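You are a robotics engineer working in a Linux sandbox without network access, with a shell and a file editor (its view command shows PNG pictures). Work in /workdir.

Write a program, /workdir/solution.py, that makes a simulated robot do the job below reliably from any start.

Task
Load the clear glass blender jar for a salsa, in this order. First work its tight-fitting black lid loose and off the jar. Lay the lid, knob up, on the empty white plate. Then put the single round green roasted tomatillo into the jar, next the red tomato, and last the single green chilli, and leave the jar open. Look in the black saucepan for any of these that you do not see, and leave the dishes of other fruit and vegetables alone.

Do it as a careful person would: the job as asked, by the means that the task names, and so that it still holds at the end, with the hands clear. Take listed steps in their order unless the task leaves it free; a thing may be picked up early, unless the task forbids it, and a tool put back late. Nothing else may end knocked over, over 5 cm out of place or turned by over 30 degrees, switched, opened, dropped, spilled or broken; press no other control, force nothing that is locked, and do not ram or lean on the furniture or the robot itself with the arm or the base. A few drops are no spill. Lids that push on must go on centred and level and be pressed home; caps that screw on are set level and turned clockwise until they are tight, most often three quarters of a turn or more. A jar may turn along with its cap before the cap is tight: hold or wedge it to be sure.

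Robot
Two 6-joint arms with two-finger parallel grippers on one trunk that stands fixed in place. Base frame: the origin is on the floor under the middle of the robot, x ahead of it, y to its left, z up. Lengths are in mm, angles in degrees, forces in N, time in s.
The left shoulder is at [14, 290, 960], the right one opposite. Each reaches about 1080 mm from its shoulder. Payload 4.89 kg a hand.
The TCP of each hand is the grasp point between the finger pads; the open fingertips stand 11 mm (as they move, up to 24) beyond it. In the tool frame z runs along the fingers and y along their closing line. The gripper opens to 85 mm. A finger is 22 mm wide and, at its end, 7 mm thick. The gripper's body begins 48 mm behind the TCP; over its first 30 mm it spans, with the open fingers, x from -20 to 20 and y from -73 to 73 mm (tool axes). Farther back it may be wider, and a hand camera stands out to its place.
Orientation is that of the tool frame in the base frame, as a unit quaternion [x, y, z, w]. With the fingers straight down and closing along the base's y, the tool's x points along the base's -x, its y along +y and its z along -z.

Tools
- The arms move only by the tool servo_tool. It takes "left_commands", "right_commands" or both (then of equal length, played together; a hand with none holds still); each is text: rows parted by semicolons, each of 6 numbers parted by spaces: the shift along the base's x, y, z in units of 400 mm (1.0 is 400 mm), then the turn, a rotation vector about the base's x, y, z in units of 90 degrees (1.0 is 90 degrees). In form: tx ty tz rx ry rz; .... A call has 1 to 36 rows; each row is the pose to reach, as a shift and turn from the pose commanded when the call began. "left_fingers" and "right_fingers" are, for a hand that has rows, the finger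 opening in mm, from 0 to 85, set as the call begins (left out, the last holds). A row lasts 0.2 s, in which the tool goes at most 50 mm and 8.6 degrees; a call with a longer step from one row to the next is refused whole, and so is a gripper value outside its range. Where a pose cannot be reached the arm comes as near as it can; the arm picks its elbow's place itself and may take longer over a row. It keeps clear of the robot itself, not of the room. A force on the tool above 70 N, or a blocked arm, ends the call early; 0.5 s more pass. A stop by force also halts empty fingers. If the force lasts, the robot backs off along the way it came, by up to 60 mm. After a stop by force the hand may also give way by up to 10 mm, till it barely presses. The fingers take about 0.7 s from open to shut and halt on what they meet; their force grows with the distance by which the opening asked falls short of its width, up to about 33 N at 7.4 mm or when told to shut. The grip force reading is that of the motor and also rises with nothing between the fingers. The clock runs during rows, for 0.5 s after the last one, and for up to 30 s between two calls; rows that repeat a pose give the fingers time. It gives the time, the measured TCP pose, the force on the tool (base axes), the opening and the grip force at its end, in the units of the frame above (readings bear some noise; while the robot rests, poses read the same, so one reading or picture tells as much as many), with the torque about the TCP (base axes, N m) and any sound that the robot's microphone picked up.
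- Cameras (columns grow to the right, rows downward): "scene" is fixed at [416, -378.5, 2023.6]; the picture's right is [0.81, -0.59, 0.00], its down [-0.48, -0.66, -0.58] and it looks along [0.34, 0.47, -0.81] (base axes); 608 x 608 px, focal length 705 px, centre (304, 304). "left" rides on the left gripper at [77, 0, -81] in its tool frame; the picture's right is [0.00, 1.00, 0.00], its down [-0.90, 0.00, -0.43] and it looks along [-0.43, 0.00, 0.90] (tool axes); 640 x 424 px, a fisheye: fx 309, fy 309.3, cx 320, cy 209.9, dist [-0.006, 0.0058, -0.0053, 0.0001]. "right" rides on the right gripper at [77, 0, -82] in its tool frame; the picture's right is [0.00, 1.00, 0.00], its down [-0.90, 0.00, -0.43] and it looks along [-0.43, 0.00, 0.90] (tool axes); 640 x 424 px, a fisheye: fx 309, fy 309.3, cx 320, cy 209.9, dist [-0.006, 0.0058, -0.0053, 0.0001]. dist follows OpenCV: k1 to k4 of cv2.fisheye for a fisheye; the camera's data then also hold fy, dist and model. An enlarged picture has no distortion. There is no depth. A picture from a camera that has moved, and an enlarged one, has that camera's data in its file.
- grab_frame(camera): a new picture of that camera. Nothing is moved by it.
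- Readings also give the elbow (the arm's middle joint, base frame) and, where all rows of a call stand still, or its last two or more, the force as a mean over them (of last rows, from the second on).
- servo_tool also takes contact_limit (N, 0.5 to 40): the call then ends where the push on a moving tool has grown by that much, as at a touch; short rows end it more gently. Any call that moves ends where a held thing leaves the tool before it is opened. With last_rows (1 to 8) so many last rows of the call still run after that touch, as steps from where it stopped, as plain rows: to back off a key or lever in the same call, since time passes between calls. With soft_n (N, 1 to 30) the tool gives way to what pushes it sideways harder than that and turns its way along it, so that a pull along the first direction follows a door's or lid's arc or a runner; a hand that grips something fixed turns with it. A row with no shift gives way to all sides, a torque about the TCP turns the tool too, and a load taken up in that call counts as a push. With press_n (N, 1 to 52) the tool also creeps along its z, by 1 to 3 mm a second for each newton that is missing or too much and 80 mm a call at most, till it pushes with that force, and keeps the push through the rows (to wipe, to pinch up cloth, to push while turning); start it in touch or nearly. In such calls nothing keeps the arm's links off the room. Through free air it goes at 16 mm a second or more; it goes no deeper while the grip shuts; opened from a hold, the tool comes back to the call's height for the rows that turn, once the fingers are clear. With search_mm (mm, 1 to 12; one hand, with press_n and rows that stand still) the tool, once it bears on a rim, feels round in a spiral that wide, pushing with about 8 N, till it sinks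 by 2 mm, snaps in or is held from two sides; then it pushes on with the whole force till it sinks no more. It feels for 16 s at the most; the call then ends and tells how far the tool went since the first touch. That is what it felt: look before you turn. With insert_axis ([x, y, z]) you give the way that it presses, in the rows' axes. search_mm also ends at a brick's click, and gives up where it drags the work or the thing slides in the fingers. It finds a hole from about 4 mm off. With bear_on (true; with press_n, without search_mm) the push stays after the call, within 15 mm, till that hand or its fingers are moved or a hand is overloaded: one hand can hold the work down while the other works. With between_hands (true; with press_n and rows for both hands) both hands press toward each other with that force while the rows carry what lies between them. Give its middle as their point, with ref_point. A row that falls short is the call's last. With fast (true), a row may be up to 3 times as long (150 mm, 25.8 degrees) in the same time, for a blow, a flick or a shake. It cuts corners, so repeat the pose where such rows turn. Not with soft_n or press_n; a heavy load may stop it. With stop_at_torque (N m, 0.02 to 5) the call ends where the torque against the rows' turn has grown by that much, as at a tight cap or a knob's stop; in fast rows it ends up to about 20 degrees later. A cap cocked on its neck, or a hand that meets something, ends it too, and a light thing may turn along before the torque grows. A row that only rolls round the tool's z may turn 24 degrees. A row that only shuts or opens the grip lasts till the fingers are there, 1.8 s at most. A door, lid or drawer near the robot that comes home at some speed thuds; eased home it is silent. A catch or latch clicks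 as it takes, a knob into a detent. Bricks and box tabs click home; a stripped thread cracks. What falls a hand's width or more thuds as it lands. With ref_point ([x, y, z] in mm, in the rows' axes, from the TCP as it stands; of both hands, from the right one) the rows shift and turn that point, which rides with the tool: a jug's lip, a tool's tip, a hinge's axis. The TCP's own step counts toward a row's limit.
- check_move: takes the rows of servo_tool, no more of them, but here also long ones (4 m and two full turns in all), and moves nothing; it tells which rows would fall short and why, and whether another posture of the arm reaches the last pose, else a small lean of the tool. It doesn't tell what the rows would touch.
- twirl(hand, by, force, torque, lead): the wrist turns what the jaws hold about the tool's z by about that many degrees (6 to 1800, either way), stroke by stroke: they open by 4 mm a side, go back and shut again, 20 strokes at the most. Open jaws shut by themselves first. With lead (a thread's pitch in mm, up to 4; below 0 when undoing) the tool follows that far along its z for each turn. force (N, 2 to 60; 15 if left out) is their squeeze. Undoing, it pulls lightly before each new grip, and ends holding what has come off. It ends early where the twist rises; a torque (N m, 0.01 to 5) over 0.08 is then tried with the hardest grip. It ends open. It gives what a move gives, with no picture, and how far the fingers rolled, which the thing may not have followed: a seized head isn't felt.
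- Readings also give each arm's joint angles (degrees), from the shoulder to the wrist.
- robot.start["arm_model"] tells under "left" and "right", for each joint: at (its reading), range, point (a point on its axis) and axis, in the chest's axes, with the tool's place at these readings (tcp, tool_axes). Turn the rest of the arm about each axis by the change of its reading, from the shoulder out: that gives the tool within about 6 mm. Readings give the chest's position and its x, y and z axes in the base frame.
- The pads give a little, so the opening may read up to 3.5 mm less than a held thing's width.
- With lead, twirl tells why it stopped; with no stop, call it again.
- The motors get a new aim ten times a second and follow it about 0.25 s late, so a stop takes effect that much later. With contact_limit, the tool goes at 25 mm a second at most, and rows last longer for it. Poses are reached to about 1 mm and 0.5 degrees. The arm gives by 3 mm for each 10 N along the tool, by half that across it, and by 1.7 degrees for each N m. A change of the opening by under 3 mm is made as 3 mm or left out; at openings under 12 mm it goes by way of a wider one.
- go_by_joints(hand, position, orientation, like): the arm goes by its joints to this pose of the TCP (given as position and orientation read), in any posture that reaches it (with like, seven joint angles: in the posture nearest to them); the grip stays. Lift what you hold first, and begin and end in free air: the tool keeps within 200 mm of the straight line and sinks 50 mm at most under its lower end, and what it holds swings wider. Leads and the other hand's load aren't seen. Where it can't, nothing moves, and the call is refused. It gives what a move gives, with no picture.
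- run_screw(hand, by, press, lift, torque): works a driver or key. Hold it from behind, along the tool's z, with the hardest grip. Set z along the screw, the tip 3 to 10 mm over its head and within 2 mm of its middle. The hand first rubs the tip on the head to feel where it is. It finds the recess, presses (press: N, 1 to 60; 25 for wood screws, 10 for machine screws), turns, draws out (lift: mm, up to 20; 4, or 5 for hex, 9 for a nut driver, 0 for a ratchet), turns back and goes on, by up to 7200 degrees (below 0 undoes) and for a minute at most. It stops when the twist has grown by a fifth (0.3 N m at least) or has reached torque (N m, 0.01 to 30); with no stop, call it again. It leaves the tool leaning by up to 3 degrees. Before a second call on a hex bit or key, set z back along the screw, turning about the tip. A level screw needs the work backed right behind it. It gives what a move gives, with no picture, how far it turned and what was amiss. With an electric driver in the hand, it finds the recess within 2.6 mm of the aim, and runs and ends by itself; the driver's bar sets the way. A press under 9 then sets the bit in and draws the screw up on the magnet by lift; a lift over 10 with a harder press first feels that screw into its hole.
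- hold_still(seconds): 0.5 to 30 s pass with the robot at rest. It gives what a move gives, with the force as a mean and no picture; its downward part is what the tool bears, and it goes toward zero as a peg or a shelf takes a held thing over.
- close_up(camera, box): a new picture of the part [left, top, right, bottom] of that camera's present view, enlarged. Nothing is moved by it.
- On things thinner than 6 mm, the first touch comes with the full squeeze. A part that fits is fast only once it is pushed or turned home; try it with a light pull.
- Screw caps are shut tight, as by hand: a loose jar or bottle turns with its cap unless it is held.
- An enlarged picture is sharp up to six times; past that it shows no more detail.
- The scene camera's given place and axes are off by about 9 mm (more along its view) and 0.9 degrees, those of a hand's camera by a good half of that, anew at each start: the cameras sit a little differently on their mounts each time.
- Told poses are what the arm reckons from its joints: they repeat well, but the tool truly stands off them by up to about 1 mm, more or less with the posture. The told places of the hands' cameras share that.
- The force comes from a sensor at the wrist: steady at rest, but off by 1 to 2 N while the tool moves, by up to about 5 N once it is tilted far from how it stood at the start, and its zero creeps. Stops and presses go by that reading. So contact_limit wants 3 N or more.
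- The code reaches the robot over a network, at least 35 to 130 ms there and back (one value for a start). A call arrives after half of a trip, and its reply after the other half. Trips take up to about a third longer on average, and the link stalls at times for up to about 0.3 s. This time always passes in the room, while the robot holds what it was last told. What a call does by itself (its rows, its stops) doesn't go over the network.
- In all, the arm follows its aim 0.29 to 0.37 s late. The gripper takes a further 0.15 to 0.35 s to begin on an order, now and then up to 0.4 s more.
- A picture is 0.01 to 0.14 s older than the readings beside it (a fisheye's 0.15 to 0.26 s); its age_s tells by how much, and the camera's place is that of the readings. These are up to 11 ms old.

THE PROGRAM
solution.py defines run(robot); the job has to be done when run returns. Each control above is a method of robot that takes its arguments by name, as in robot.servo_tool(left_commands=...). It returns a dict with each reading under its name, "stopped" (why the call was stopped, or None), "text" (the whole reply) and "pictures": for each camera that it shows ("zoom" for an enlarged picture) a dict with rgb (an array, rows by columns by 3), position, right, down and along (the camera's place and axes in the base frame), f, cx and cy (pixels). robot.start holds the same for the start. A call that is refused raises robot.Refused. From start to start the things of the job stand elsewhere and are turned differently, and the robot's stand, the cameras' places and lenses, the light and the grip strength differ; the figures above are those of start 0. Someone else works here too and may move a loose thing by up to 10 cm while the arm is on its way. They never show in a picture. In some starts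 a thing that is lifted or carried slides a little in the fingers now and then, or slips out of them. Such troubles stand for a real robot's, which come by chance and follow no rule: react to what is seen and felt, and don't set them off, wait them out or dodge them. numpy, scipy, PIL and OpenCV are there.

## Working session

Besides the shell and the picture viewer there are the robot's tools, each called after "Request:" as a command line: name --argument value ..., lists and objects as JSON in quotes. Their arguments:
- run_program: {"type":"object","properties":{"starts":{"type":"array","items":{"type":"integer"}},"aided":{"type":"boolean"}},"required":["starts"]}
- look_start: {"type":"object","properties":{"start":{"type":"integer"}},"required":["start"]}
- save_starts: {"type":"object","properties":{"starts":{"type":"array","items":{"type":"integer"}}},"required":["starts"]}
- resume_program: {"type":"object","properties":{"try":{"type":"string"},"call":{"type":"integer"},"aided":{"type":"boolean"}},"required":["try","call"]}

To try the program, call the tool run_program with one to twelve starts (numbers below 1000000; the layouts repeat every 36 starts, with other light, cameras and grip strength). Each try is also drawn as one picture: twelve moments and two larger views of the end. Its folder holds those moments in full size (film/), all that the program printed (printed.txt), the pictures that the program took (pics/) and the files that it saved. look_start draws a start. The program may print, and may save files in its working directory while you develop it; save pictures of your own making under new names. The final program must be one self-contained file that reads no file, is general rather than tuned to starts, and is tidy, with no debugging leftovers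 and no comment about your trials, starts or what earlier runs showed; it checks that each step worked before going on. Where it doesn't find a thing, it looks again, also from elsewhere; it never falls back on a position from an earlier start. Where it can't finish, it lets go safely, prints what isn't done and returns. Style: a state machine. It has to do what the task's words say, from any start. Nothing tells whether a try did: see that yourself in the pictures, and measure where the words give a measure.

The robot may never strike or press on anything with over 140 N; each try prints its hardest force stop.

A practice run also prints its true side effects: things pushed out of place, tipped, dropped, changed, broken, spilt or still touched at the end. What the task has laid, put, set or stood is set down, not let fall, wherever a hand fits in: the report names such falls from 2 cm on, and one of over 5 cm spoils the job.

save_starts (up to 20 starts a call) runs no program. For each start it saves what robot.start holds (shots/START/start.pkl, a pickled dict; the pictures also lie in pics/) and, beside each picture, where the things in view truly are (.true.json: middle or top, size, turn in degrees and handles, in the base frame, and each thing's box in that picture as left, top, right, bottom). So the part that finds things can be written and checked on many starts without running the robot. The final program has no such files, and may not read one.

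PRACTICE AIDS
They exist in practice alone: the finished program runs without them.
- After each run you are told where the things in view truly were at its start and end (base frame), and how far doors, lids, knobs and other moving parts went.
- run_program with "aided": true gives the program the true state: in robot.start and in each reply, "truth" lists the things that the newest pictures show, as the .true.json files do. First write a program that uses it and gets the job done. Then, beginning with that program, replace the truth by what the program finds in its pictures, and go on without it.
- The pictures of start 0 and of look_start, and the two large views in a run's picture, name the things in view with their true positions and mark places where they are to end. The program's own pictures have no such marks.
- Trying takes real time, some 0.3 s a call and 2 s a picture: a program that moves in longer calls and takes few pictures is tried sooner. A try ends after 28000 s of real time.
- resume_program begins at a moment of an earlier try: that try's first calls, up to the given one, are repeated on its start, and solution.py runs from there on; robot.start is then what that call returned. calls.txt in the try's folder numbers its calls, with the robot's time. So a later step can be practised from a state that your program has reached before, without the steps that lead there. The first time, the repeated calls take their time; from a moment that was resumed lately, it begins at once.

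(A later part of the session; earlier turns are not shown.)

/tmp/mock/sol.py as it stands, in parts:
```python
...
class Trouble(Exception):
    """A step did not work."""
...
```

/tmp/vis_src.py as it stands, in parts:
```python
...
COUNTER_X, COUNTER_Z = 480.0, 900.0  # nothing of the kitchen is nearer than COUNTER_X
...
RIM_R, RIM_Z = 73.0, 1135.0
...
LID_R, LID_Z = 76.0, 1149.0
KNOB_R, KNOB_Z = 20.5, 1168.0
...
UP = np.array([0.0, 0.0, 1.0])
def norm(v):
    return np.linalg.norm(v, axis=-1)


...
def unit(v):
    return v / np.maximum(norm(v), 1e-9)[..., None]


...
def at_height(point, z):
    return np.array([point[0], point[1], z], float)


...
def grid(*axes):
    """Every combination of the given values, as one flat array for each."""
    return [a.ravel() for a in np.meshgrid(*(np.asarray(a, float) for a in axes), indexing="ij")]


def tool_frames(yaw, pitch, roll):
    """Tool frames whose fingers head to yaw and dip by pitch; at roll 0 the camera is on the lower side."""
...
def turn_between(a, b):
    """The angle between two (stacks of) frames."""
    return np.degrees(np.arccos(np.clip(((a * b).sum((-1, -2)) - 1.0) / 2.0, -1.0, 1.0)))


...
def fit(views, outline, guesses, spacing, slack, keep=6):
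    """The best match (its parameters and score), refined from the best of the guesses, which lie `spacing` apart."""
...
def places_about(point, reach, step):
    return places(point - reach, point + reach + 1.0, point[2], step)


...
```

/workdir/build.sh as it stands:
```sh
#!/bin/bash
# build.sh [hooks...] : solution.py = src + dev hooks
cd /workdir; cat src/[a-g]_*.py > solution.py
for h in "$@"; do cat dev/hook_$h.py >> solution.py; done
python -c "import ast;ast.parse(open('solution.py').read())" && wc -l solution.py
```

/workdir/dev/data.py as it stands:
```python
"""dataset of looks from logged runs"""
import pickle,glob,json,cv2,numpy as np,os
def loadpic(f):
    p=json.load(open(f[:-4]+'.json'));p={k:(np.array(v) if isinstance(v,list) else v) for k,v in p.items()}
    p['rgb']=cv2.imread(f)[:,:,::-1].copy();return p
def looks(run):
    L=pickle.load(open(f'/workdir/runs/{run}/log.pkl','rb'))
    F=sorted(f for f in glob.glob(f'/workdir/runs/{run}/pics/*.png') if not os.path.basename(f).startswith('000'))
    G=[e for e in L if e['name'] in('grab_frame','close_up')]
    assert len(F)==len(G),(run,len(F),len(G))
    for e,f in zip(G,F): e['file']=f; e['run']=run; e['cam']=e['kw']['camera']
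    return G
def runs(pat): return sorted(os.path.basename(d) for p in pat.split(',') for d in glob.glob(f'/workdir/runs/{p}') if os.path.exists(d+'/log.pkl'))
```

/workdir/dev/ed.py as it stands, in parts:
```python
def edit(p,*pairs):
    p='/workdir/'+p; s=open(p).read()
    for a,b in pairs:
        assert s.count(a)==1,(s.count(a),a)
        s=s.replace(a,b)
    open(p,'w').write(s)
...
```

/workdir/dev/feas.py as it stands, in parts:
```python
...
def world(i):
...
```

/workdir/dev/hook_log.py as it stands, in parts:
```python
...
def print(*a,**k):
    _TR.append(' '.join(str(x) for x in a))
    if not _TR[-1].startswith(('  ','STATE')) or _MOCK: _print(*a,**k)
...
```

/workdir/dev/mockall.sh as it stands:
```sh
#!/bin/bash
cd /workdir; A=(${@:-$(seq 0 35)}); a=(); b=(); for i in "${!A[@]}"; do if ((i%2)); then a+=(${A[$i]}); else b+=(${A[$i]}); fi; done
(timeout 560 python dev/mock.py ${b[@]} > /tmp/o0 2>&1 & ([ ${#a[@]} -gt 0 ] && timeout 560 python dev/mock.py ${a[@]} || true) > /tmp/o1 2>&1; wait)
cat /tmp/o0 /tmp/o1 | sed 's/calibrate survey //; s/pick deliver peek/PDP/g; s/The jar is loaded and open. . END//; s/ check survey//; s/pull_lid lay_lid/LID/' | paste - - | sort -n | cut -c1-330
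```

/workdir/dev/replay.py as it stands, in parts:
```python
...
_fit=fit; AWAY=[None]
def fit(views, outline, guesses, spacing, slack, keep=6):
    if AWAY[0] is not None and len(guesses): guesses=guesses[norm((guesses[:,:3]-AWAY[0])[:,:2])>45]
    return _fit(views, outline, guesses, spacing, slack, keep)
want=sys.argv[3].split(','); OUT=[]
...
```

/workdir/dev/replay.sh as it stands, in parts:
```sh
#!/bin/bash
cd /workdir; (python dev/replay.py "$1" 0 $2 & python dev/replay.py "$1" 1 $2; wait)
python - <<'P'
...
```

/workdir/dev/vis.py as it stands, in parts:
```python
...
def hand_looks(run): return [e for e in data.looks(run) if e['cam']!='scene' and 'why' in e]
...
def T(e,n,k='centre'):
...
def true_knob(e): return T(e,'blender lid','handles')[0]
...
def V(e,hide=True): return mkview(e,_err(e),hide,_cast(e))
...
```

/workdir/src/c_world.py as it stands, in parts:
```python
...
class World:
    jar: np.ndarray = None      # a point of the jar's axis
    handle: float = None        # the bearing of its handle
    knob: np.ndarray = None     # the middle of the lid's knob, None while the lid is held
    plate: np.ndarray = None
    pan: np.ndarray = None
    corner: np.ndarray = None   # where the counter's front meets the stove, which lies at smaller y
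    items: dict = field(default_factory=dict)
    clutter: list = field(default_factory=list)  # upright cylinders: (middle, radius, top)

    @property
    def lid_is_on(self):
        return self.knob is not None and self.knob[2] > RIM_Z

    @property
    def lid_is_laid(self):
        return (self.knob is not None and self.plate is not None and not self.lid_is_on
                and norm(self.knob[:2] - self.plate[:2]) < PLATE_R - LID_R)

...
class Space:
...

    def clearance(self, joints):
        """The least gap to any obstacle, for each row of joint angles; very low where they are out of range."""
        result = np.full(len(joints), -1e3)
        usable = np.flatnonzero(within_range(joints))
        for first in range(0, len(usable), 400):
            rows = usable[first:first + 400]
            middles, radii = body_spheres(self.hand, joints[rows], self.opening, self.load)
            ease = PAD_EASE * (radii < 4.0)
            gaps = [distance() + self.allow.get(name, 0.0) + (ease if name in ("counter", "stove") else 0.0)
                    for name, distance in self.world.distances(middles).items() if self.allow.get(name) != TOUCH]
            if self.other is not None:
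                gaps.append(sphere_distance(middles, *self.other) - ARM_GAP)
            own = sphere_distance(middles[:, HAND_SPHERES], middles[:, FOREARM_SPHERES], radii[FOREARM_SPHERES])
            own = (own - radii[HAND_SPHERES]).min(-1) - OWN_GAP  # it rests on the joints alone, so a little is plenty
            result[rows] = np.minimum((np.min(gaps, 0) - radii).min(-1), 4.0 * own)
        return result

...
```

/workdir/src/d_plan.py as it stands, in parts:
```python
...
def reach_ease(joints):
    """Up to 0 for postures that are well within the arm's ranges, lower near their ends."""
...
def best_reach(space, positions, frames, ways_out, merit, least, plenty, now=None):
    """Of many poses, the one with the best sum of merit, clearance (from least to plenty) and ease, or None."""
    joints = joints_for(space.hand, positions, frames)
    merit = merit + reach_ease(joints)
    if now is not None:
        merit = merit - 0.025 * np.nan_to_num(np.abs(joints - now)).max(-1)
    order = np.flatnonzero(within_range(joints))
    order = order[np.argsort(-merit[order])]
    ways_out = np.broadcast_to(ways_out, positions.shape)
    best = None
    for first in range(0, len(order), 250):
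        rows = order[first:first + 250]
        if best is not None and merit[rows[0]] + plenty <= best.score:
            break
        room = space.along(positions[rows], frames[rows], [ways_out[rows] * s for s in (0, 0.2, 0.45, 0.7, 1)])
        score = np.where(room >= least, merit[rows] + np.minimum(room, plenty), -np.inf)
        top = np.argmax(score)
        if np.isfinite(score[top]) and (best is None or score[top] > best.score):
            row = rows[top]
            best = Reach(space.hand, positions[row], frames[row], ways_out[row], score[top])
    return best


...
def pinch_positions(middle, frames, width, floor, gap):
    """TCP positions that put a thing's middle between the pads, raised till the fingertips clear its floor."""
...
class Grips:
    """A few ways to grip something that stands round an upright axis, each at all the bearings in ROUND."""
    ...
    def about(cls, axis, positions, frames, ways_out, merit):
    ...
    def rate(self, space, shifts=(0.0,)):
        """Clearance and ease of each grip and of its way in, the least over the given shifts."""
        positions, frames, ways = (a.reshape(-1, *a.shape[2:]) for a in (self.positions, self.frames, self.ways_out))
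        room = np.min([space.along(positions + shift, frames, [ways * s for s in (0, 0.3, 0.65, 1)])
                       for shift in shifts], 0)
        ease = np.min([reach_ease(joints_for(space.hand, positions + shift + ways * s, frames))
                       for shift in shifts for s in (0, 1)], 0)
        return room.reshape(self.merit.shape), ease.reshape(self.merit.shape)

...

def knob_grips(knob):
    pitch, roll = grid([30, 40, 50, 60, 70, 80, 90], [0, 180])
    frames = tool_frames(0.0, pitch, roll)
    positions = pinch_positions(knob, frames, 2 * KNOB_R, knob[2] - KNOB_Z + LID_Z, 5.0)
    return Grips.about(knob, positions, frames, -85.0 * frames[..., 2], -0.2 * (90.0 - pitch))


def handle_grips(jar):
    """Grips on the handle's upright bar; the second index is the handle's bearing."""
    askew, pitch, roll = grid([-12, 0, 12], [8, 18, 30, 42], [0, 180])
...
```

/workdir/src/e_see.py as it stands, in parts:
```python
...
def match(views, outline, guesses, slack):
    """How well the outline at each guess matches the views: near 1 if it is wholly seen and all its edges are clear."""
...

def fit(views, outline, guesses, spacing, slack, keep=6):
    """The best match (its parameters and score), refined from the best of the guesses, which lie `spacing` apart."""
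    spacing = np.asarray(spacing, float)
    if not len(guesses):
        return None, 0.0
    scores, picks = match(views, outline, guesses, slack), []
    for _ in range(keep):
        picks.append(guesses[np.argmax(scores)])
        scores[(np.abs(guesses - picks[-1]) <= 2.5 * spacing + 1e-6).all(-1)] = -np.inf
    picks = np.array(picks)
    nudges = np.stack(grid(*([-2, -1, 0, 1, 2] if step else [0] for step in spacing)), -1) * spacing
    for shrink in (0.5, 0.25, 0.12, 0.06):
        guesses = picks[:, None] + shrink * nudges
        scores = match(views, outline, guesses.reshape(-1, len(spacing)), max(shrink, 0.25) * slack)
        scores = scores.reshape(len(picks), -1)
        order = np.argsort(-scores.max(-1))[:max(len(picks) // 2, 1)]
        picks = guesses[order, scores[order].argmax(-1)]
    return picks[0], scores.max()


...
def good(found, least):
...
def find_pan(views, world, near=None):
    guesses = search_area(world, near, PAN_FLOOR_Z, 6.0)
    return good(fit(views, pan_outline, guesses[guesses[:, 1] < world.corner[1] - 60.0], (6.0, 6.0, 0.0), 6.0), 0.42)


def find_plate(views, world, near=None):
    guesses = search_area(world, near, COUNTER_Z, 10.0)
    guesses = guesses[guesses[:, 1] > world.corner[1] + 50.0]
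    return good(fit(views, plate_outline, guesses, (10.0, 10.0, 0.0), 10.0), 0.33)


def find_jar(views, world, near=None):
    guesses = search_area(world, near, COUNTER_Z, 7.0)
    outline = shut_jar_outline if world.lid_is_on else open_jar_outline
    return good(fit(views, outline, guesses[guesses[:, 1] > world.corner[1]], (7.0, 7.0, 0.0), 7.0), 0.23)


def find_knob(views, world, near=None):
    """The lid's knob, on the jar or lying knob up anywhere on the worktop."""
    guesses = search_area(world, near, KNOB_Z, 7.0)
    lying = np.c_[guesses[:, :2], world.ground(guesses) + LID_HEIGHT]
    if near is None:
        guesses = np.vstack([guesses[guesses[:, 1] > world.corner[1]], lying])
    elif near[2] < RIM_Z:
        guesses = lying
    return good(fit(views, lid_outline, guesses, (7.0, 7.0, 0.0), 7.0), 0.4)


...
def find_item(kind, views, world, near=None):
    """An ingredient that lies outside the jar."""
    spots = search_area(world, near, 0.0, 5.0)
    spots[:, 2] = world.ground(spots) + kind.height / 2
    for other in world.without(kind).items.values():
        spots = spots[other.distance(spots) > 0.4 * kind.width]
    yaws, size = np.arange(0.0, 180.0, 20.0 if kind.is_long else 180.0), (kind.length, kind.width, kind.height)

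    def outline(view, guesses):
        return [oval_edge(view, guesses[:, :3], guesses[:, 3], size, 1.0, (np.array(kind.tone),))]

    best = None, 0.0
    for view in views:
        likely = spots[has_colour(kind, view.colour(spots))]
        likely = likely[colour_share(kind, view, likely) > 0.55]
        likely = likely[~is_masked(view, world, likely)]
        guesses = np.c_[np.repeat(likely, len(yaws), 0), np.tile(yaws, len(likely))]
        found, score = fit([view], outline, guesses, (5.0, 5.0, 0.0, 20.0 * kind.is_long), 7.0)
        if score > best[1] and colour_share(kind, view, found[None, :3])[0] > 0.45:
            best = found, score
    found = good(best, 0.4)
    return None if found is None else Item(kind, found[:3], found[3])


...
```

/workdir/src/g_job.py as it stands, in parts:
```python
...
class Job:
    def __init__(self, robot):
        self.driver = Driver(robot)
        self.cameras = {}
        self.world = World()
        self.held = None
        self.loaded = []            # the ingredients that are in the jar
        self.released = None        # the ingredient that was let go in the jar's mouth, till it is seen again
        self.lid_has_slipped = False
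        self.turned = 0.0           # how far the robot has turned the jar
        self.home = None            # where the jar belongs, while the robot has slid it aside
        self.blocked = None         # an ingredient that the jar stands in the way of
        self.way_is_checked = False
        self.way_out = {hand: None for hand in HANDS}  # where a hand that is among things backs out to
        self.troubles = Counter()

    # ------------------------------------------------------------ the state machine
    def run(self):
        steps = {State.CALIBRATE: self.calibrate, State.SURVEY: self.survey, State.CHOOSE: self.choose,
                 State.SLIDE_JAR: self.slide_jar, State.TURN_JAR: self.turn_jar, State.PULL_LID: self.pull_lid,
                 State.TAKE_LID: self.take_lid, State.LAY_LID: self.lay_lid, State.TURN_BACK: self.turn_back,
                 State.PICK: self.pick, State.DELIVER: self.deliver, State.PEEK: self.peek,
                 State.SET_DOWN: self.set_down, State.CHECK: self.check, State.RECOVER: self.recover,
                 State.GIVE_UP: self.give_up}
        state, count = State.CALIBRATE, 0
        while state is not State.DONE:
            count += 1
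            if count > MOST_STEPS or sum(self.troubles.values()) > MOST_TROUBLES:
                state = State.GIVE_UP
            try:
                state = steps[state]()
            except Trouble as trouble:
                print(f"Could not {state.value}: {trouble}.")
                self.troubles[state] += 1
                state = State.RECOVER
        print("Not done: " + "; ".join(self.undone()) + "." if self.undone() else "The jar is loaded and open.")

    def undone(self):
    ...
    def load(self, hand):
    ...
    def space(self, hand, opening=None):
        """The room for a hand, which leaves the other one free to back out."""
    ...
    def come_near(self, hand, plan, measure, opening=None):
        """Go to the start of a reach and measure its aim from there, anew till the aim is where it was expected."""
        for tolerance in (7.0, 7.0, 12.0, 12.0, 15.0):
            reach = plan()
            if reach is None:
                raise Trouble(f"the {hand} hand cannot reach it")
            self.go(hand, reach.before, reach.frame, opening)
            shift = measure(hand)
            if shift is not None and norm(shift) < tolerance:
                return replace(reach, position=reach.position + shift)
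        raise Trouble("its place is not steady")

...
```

View /workdir/view/a.png

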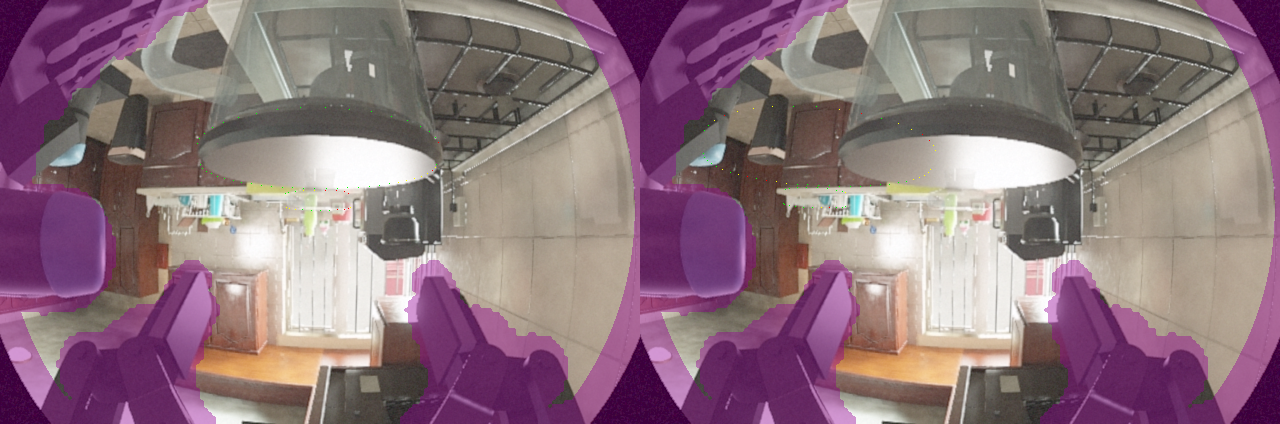

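```bash
cd /workdir && cat > dev/k2.py <<'E'
exec(open('/workdir/dev/vis.py').read())
OUT=[]
for run in data.runs(sys.argv[1])[int(sys.argv[2])::2]:
    for e in hand_looks(run):
        if e['why']!='measure_knob': continue
        v=V(e); k=true_knob(e); el=np.degrees(np.arcsin(unit(v.place-k)[2])); on=k[2]>RIM_Z
        row=[run,e['n'],e['state'],el,on]
        for ol,z in ((lid_outline,k[2] if not on else KNOB_Z),(shut_jar_outline,COUNTER_Z)):
            if ol is shut_jar_outline and not on: row+=[np.nan]*3; continue
            g=places_about(at_height(k,z)+[2,3,0],120,7.); d=norm((g-k)[:,:2])
            a=fit([v],ol,g[d<15],(7,7,0),7.); b=fit([v],ol,g[d>35],(7,7,0),7.)
            row+=[norm((a[0]-k)[:2]),a[1],b[1]]
        OUT.append(row)
pickle.dump(OUT,open(f'/tmp/k2_{sys.argv[2]}.pkl','wb'))
E
(python dev/k2.py '026*,03[0145]*' 0 & python dev/k2.py '026*,03[0145]*' 1; wait); cat > dev/k3.py <<'E'
import pickle,numpy as np
R=sum((pickle.load(open(f'/tmp/k2_{i}.pkl','rb')) for i in (0,1)),[])
for on in (True,False):
  for lo,hi in ((-10,12),(12,20),(20,30),(30,40),(40,55),(55,91)):
    r=np.array([x[5:] for x in R if x[4]==on and lo<=x[3]<hi],float)
    if len(r): print(on,lo,hi,'n',len(r),*['| err %.1f/%.1f true %.2f/%.2f false %.2f/%.2f margin %.2f'%(np.median(e),e.max(),a.min(),np.median(a),np.median(b),b.max(),(a-b).min()) for e,a,b in (r.T[:3],r.T[3:])])
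print(sorted({(round(x[3]),int(x[0].split('start')[1])%36,x[2]) for x in R if x[3]<20}))
E
python dev/k3.py
```

```text
True -10 12 n 32 | err 2.1/7.0 true 0.40/0.54 false 0.37/0.48 margin -0.07 | err 5.0/18.3 true 0.32/0.44 false 0.38/0.46 margin -0.09
True 12 20 n 30 | err 2.0/4.0 true 0.47/0.59 false 0.30/0.40 margin 0.07 | err 2.1/20.4 true 0.35/0.49 false 0.29/0.33 margin 0.02
True 20 30 n 14 | err 1.8/3.6 true 0.55/0.61 false 0.33/0.40 margin 0.15 | err 1.9/4.4 true 0.44/0.54 false 0.24/0.28 margin 0.16
True 30 40 n 26 | err 1.2/2.1 true 0.61/0.70 false 0.28/0.37 margin 0.24 | err 1.6/3.8 true 0.47/0.57 false 0.25/0.29 margin 0.24
True 40 55 n 62 | err 1.1/2.5 true 0.67/0.79 false 0.25/0.36 margin 0.31 | err 1.4/3.1 true 0.53/0.63 false 0.21/0.28 margin 0.31
True 55 91 n 29 | err 0.7/2.1 true 0.71/0.77 false 0.22/0.29 margin 0.48 | err 1.1/2.4 true 0.58/0.64 false 0.22/0.40 margin 0.21
False 20 30 n 2 | err 1.3/1.3 true 0.61/0.61 false 0.29/0.31 margin 0.30 | err nan/nan true nan/nan false nan/nan margin nan
False 30 40 n 17 | err 1.8/3.6 true 0.56/0.69 false 0.18/0.27 margin 0.30 | err nan/nan true nan/nan false nan/nan margin nan
False 40 55 n 27 | err 1.4/3.8 true 0.61/0.70 false 0.17/0.20 margin 0.44 | err nan/nan true nan/nan false nan/nan margin nan
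False 55 91 n 12 | err 1.5/2.9 true 0.62/0.65 false 0.18/0.22 margin 0.44 | err nan/nan true nan/nan false nan/nan margin nan
[(6, 0, 'pull_lid'), (6, 0, 'turn_jar'), (6, 6, 'turn_jar'), (6, 16, 'turn_jar'), (6, 29, 'pull_lid'), (7, 0, 'pull_lid'), (7, 0, 'turn_jar'), (7, 16, 'turn_jar'), (7, 29, 'pull_lid'), (8, 26, 'turn_jar'), (8, 28, 'turn_jar'), (9, 26, 'turn_jar'), (16, 13, 'turn_jar'), (17, 13, 'turn_jar'), (17, 24, 'turn_jar'), (17, 28, 'turn_jar'), (18, 24, 'turn_jar'), (18, 28, 'pull_lid'), (18, 28, 'turn_jar'), (18, 35, 'pull_lid'), (19, 28, 'pull_lid'), (19, 28, 'turn_jar'), (19, 35, 'pull_lid')]
```

```bash
cd /workdir && time timeout 570 dev/replay.sh '030*,034*,035_start20[0-8],035_start21*' jar,plate,pan,tomatillo,tomato,chilli,in 2>&1 | cut -c1-190
```

```text
chilli    measure_item     n 47 err 8/11/14 true 0.50/0.71 false 0.00/0.46 margin 0.11 034_171 069_l | worst 030_166 048_l
chilli    survey           n 47 err 8/10/14 true 0.53/0.65 false 0.00/0.00 margin 0.53 030_147 027_r | worst 030_144 027_r
in        chilli0          n 70 err 0/0/0 true 0.00/0.00 false 0.00/0.00 margin 0.00 030_144 137_l | worst 030_144 137_l
in        chilli1          n 34 err 0/0/0 true 0.93/1.00 false 1.00/1.00 margin 0.00 030_144 178_l | worst 030_144 178_l
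in        tomatillo1       n104 err 0/0/0 true 0.21/1.00 false 1.00/1.00 margin 0.00 030_144 137_l | worst 030_144 137_l
in        tomato0          n 35 err 0/0/0 true 0.00/0.00 false 0.00/0.00 margin 0.00 030_144 137_l | worst 030_144 137_l
in        tomato1          n 69 err 0/0/0 true 1.00/1.00 false 1.00/1.00 margin 0.00 030_144 158_l | worst 030_144 158_l
jar       measure_handle2  n 36 err 2/3/4 true 0.33/0.53 false 0.21/0.35 margin 0.12 030_159 045_r | worst 030_154 032_r
jar       measure_jar2     n161 err 2/3/12 true 0.34/0.50 false 0.20/0.34 margin 0.10 034_121 126_r | worst 034_121 126_r
jar       peek11           n104 err 1/2/4 true 0.36/0.54 false 0.21/0.34 margin 0.11 035_204 180_l | worst 035_208 210_r
jar       survey4          n 46 err 2/3/5 true 0.34/0.53 false 0.16/0.20 margin 0.22 030_171 191_r | worst 030_173 136_r
pan       survey           n 81 err 2/4/6 true 0.65/0.74 false 0.51/0.55 margin 0.15 030_172 159_r | worst 034_172 236_r
plate     measure          n 36 err 2/4/8 true 0.41/0.52 false 0.25/0.32 margin 0.18 030_147 101_r | worst 034_132 093_r
plate     survey           n 81 err 2/4/5 true 0.53/0.69 false 0.30/0.36 margin 0.21 034_132 234_r | worst 034_193 038_r
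tomatillo measure_item     n 35 err 1/2/3 true 0.47/0.55 false 0.00/0.00 margin 0.47 034_157 132_r | worst 034_157 132_r
tomatillo survey           n 35 err 2/4/5 true 0.45/0.53 false 0.00/0.37 margin 0.11 035_201 038_r | worst 035_203 037_r
tomato    measure_item     n 38 err 2/3/5 true 0.56/0.64 false 0.00/0.00 margin 0.56 034_141 130_r | worst 030_173 088_r
tomato    survey           n 35 err 3/4/6 true 0.51/0.59 false 0.27/0.31 margin 0.24 034_132 038_r | worst 030_173 027_r
real	3m37.794s
user	6m10.669s
sys	0m2.244s
```

```bash
cd /workdir && python - <<'E'
exec(open('dev/ed.py').read())
edit('src/d_plan.py',
('''def knob_grips(knob):
    pitch, roll = grid([30, 40, 50, 60, 70, 80, 90], [0, 180])
    frames = tool_frames(0.0, pitch, roll)
    positions = pinch_positions(knob, frames, 2 * KNOB_R, knob[2] - KNOB_Z + LID_Z, 5.0)
    return Grips.about(knob, positions, frames, -85.0 * frames[..., 2], -0.2 * (90.0 - pitch))
''','''def knob_grips(knob):
    """Flat grips with the camera below begin farther off and higher, so that the lid is not seen edge on."""
    pitch, roll = grid([30, 40, 50, 60, 70, 80, 90], [0, 180])
    frames = tool_frames(0.0, pitch, roll)
    positions = pinch_positions(knob, frames, 2 * KNOB_R, knob[2] - KNOB_Z + LID_Z, 5.0)
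    flat = (np.maximum(50.0 - pitch, 0.0) * (roll == 0))[:, None]
    ways_out = 2.8 * flat * UP - (85.0 + 2.0 * flat) * frames[..., 2]
    return Grips.about(knob, positions, frames, ways_out, -0.2 * (90.0 - pitch))
'''),
('''    merit = merit + reach_ease(joints)
''','''    merit = merit + reach_ease(joints) - space.doubt(positions, frames)
'''),
('''                       for shift in shifts for s in (0, 1)], 0)
''','''                       for shift in shifts for s in (0, 1)], 0) - space.doubt(positions, frames)
'''))
edit('src/c_world.py',
('''    clutter: list = field(default_factory=list)  # upright cylinders: (middle, radius, top)
''','''    clutter: list = field(default_factory=list)  # upright cylinders: (middle, radius, top)
    failed: list = field(default_factory=list)   # the reaches with which a step has gone wrong
'''),
('''    def clearance(self, joints):''','''    def doubt(self, positions, frames):
        """A cost for each pose that is like those with which steps have gone wrong."""
        return sum(6.0 * ((norm(positions - reach.position) < 50.0) & (turn_between(frames, reach.frame) < 24.0))
                   for reach in self.world.failed if reach.hand == self.hand)

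    def clearance(self, joints):'''))
edit('src/e_see.py',
('''def fit(views, outline, guesses, spacing, slack, keep=6):
    """The best match (its parameters and score), refined from the best of the guesses, which lie `spacing` apart."""
    spacing = np.asarray(spacing, float)
    if not len(guesses):
        return None, 0.0
    scores, picks = match(views, outline, guesses, slack), []
    for _ in range(keep):
''','''def fit(views, outline, guesses, spacing, slack, near=None):
    """The best match (its parameters and score), refined from the best of the guesses, which lie `spacing` apart.

    A thing that was last seen at `near` has to match a little better anywhere else.
    """
    def rate(guesses, slack):
        away = 0.0 if near is None else norm(guesses[:, :2] - near[:2])
        return match(views, outline, guesses, slack) - 0.05 * np.minimum(away / 40.0, 1.0)

    spacing = np.asarray(spacing, float)
    if not len(guesses):
        return None, 0.0
    scores, picks = rate(guesses, slack), []
    for _ in range(6):
'''),
('''        scores = match(views, outline, guesses.reshape(-1, len(spacing)), max(shrink, 0.25) * slack)
        scores = scores.reshape(len(picks), -1)
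''','''        scores = rate(guesses.reshape(-1, len(spacing)), max(shrink, 0.25) * slack).reshape(len(picks), -1)
'''),
('''    return good(fit(views, pan_outline, guesses[guesses[:, 1] < world.corner[1] - 60.0], (6.0, 6.0, 0.0), 6.0), 0.42)
''','''    guesses = guesses[guesses[:, 1] < world.corner[1] - 60.0]
    return good(fit(views, pan_outline, guesses, (6.0, 6.0, 0.0), 6.0, near), 0.42)
'''),
('(10.0, 10.0, 0.0), 10.0), 0.33)','(10.0, 10.0, 0.0), 10.0, near), 0.33)'),
('(7.0, 7.0, 0.0), 7.0), 0.23)','(7.0, 7.0, 0.0), 7.0, near), 0.23)'),
('(7.0, 7.0, 0.0), 7.0), 0.4)','(7.0, 7.0, 0.0), 7.0, near), 0.4)'),
('20.0 * kind.is_long), 7.0)','20.0 * kind.is_long), 7.0, near)'))
edit('src/g_job.py',
('''        self.troubles = Counter()
''','''        self.attempt = None         # the reach that the present step is making
        self.troubles = Counter()
'''),
('''            count += 1
''','''            count, self.attempt = count + 1, None
'''),
('''                self.troubles[state] += 1
''','''                self.troubles[state] += 1
                if self.attempt is not None:
                    self.world.failed.append(self.attempt)
'''),
('''            self.held = None
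            raise Trouble("the load has left the fingers")''','''            self.held = self.attempt = None
            raise Trouble("the load has left the fingers")'''),
('''                raise Trouble(f"the {hand} hand cannot reach it")
''','''                raise Trouble(f"the {hand} hand cannot reach it")
            self.attempt = reach
'''))
edit('dev/replay.py',('def fit(views, outline, guesses, spacing, slack, keep=6):','def fit(views, outline, guesses, spacing, slack, near=None):'),('return _fit(views, outline, guesses, spacing, slack, keep)','return _fit(views, outline, guesses, spacing, slack, None)'))
E
time dev/mockall.sh
```

```text
0 turn_jar turn_jar LID turn_back turn_back PDP pick deliver set_down PDP PDP	     /  clock 291 calls 231 cpu 10 troubles 0
1 LID PDP PDP PDP	     /  clock 184 calls 153 cpu 19 troubles 0
2 turn_jar LID turn_back PDP PDP PDP	     /  clock 209 calls 179 cpu 18 troubles 0
3 slide_jar pick set_down slide_jar LID PDP PDP PDP	     /  clock 270 calls 209 cpu 12 troubles 0
4 turn_jar LID turn_back PDP PDP PDP	     /  clock 224 calls 183 cpu 12 troubles 0
5 LID PDP PDP PDP	     /  clock 173 calls 149 cpu 15 troubles 0
6 turn_jar turn_jar LID turn_back pick deliver set_down PDP pick deliver set_down PDP PDP	     /  clock 307 calls 239 cpu 16 troubles 0
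7 LID PDP PDP PDP	     /  clock 194 calls 155 cpu 21 troubles 0
8 LID PDP PDP PDP	     /  clock 188 calls 153 cpu 18 troubles 0
9 LID PDP PDP PDP	     /  clock 190 calls 153 cpu 15 troubles 0
10 slide_jar LID PDP PDP PDP	     /  clock 181 calls 153 cpu 29 troubles 0
11 slide_jar pick set_down slide_jar LID PDP PDP PDP	     /  clock 256 calls 205 cpu 25 troubles 0
12 LID PDP PDP PDP	     /  clock 194 calls 153 cpu 10 troubles 0
13 turn_jar LID turn_back PDP PDP PDP	     /  clock 241 calls 183 cpu 20 troubles 0
14 turn_jar LID turn_back PDP PDP PDP	     /  clock 210 calls 179 cpu 20 troubles 0
15 turn_jar LID turn_back PDP PDP PDP	     /  clock 214 calls 179 cpu 21 troubles 0
16 turn_jar turn_jar LID turn_back turn_back PDP PDP PDP	     /  clock 257 calls 209 cpu 16 troubles 0
17 slide_jar pick set_down slide_jar turn_jar LID turn_back PDP PDP PDP	     /  clock 288 calls 229 cpu 25 troubles 0
18 LID PDP PDP PDP	     /  clock 198 calls 157 cpu 19 troubles 0
19 turn_jar LID turn_back PDP PDP PDP	     /  clock 215 calls 179 cpu 24 troubles 0
20 turn_jar LID turn_back PDP PDP PDP	     /  clock 225 calls 181 cpu 17 troubles 0
21 turn_jar LID turn_back PDP PDP PDP	     /  clock 212 calls 179 cpu 18 troubles 0
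22 slide_jar pick set_down slide_jar LID PDP PDP PDP	     /  clock 255 calls 205 cpu 28 troubles 0
23 turn_jar LID turn_back PDP PDP PDP	     /  clock 220 calls 181 cpu 22 troubles 0
24 turn_jar LID turn_back PDP PDP PDP	     /  clock 222 calls 179 cpu 20 troubles 0
25 LID PDP PDP PDP	     /  clock 190 calls 153 cpu 21 troubles 0
26 turn_jar turn_jar LID turn_back PDP PDP PDP	     /  clock 256 calls 195 cpu 11 troubles 0
27 slide_jar pick set_down slide_jar turn_jar LID turn_back PDP PDP PDP	     /  clock 282 calls 229 cpu 27 troubles 0
28 turn_jar LID turn_back PDP PDP PDP	     /  clock 242 calls 183 cpu 16 troubles 0
29 LID PDP PDP PDP	     /  clock 187 calls 151 cpu 20 troubles 0
30 turn_jar LID turn_back PDP PDP PDP	     /  clock 210 calls 179 cpu 18 troubles 0
31 LID PDP PDP PDP	     /  clock 185 calls 153 cpu 16 troubles 0
32 turn_jar LID turn_back PDP PDP PDP	     /  clock 221 calls 179 cpu 19 troubles 0
33 LID PDP PDP PDP	     /  clock 192 calls 153 cpu 13 troubles 0
34 turn_jar LID turn_back PDP PDP PDP	     /  clock 236 calls 183 cpu 13 troubles 0
35 LID PDP PDP PDP	     /  clock 206 calls 159 cpu 8 troubles 0
real	5m47.138s
user	10m52.897s
sys	0m2.521s
```

```bash
cd /workdir && ./build.sh log
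```

```text
2061 solution.py
```

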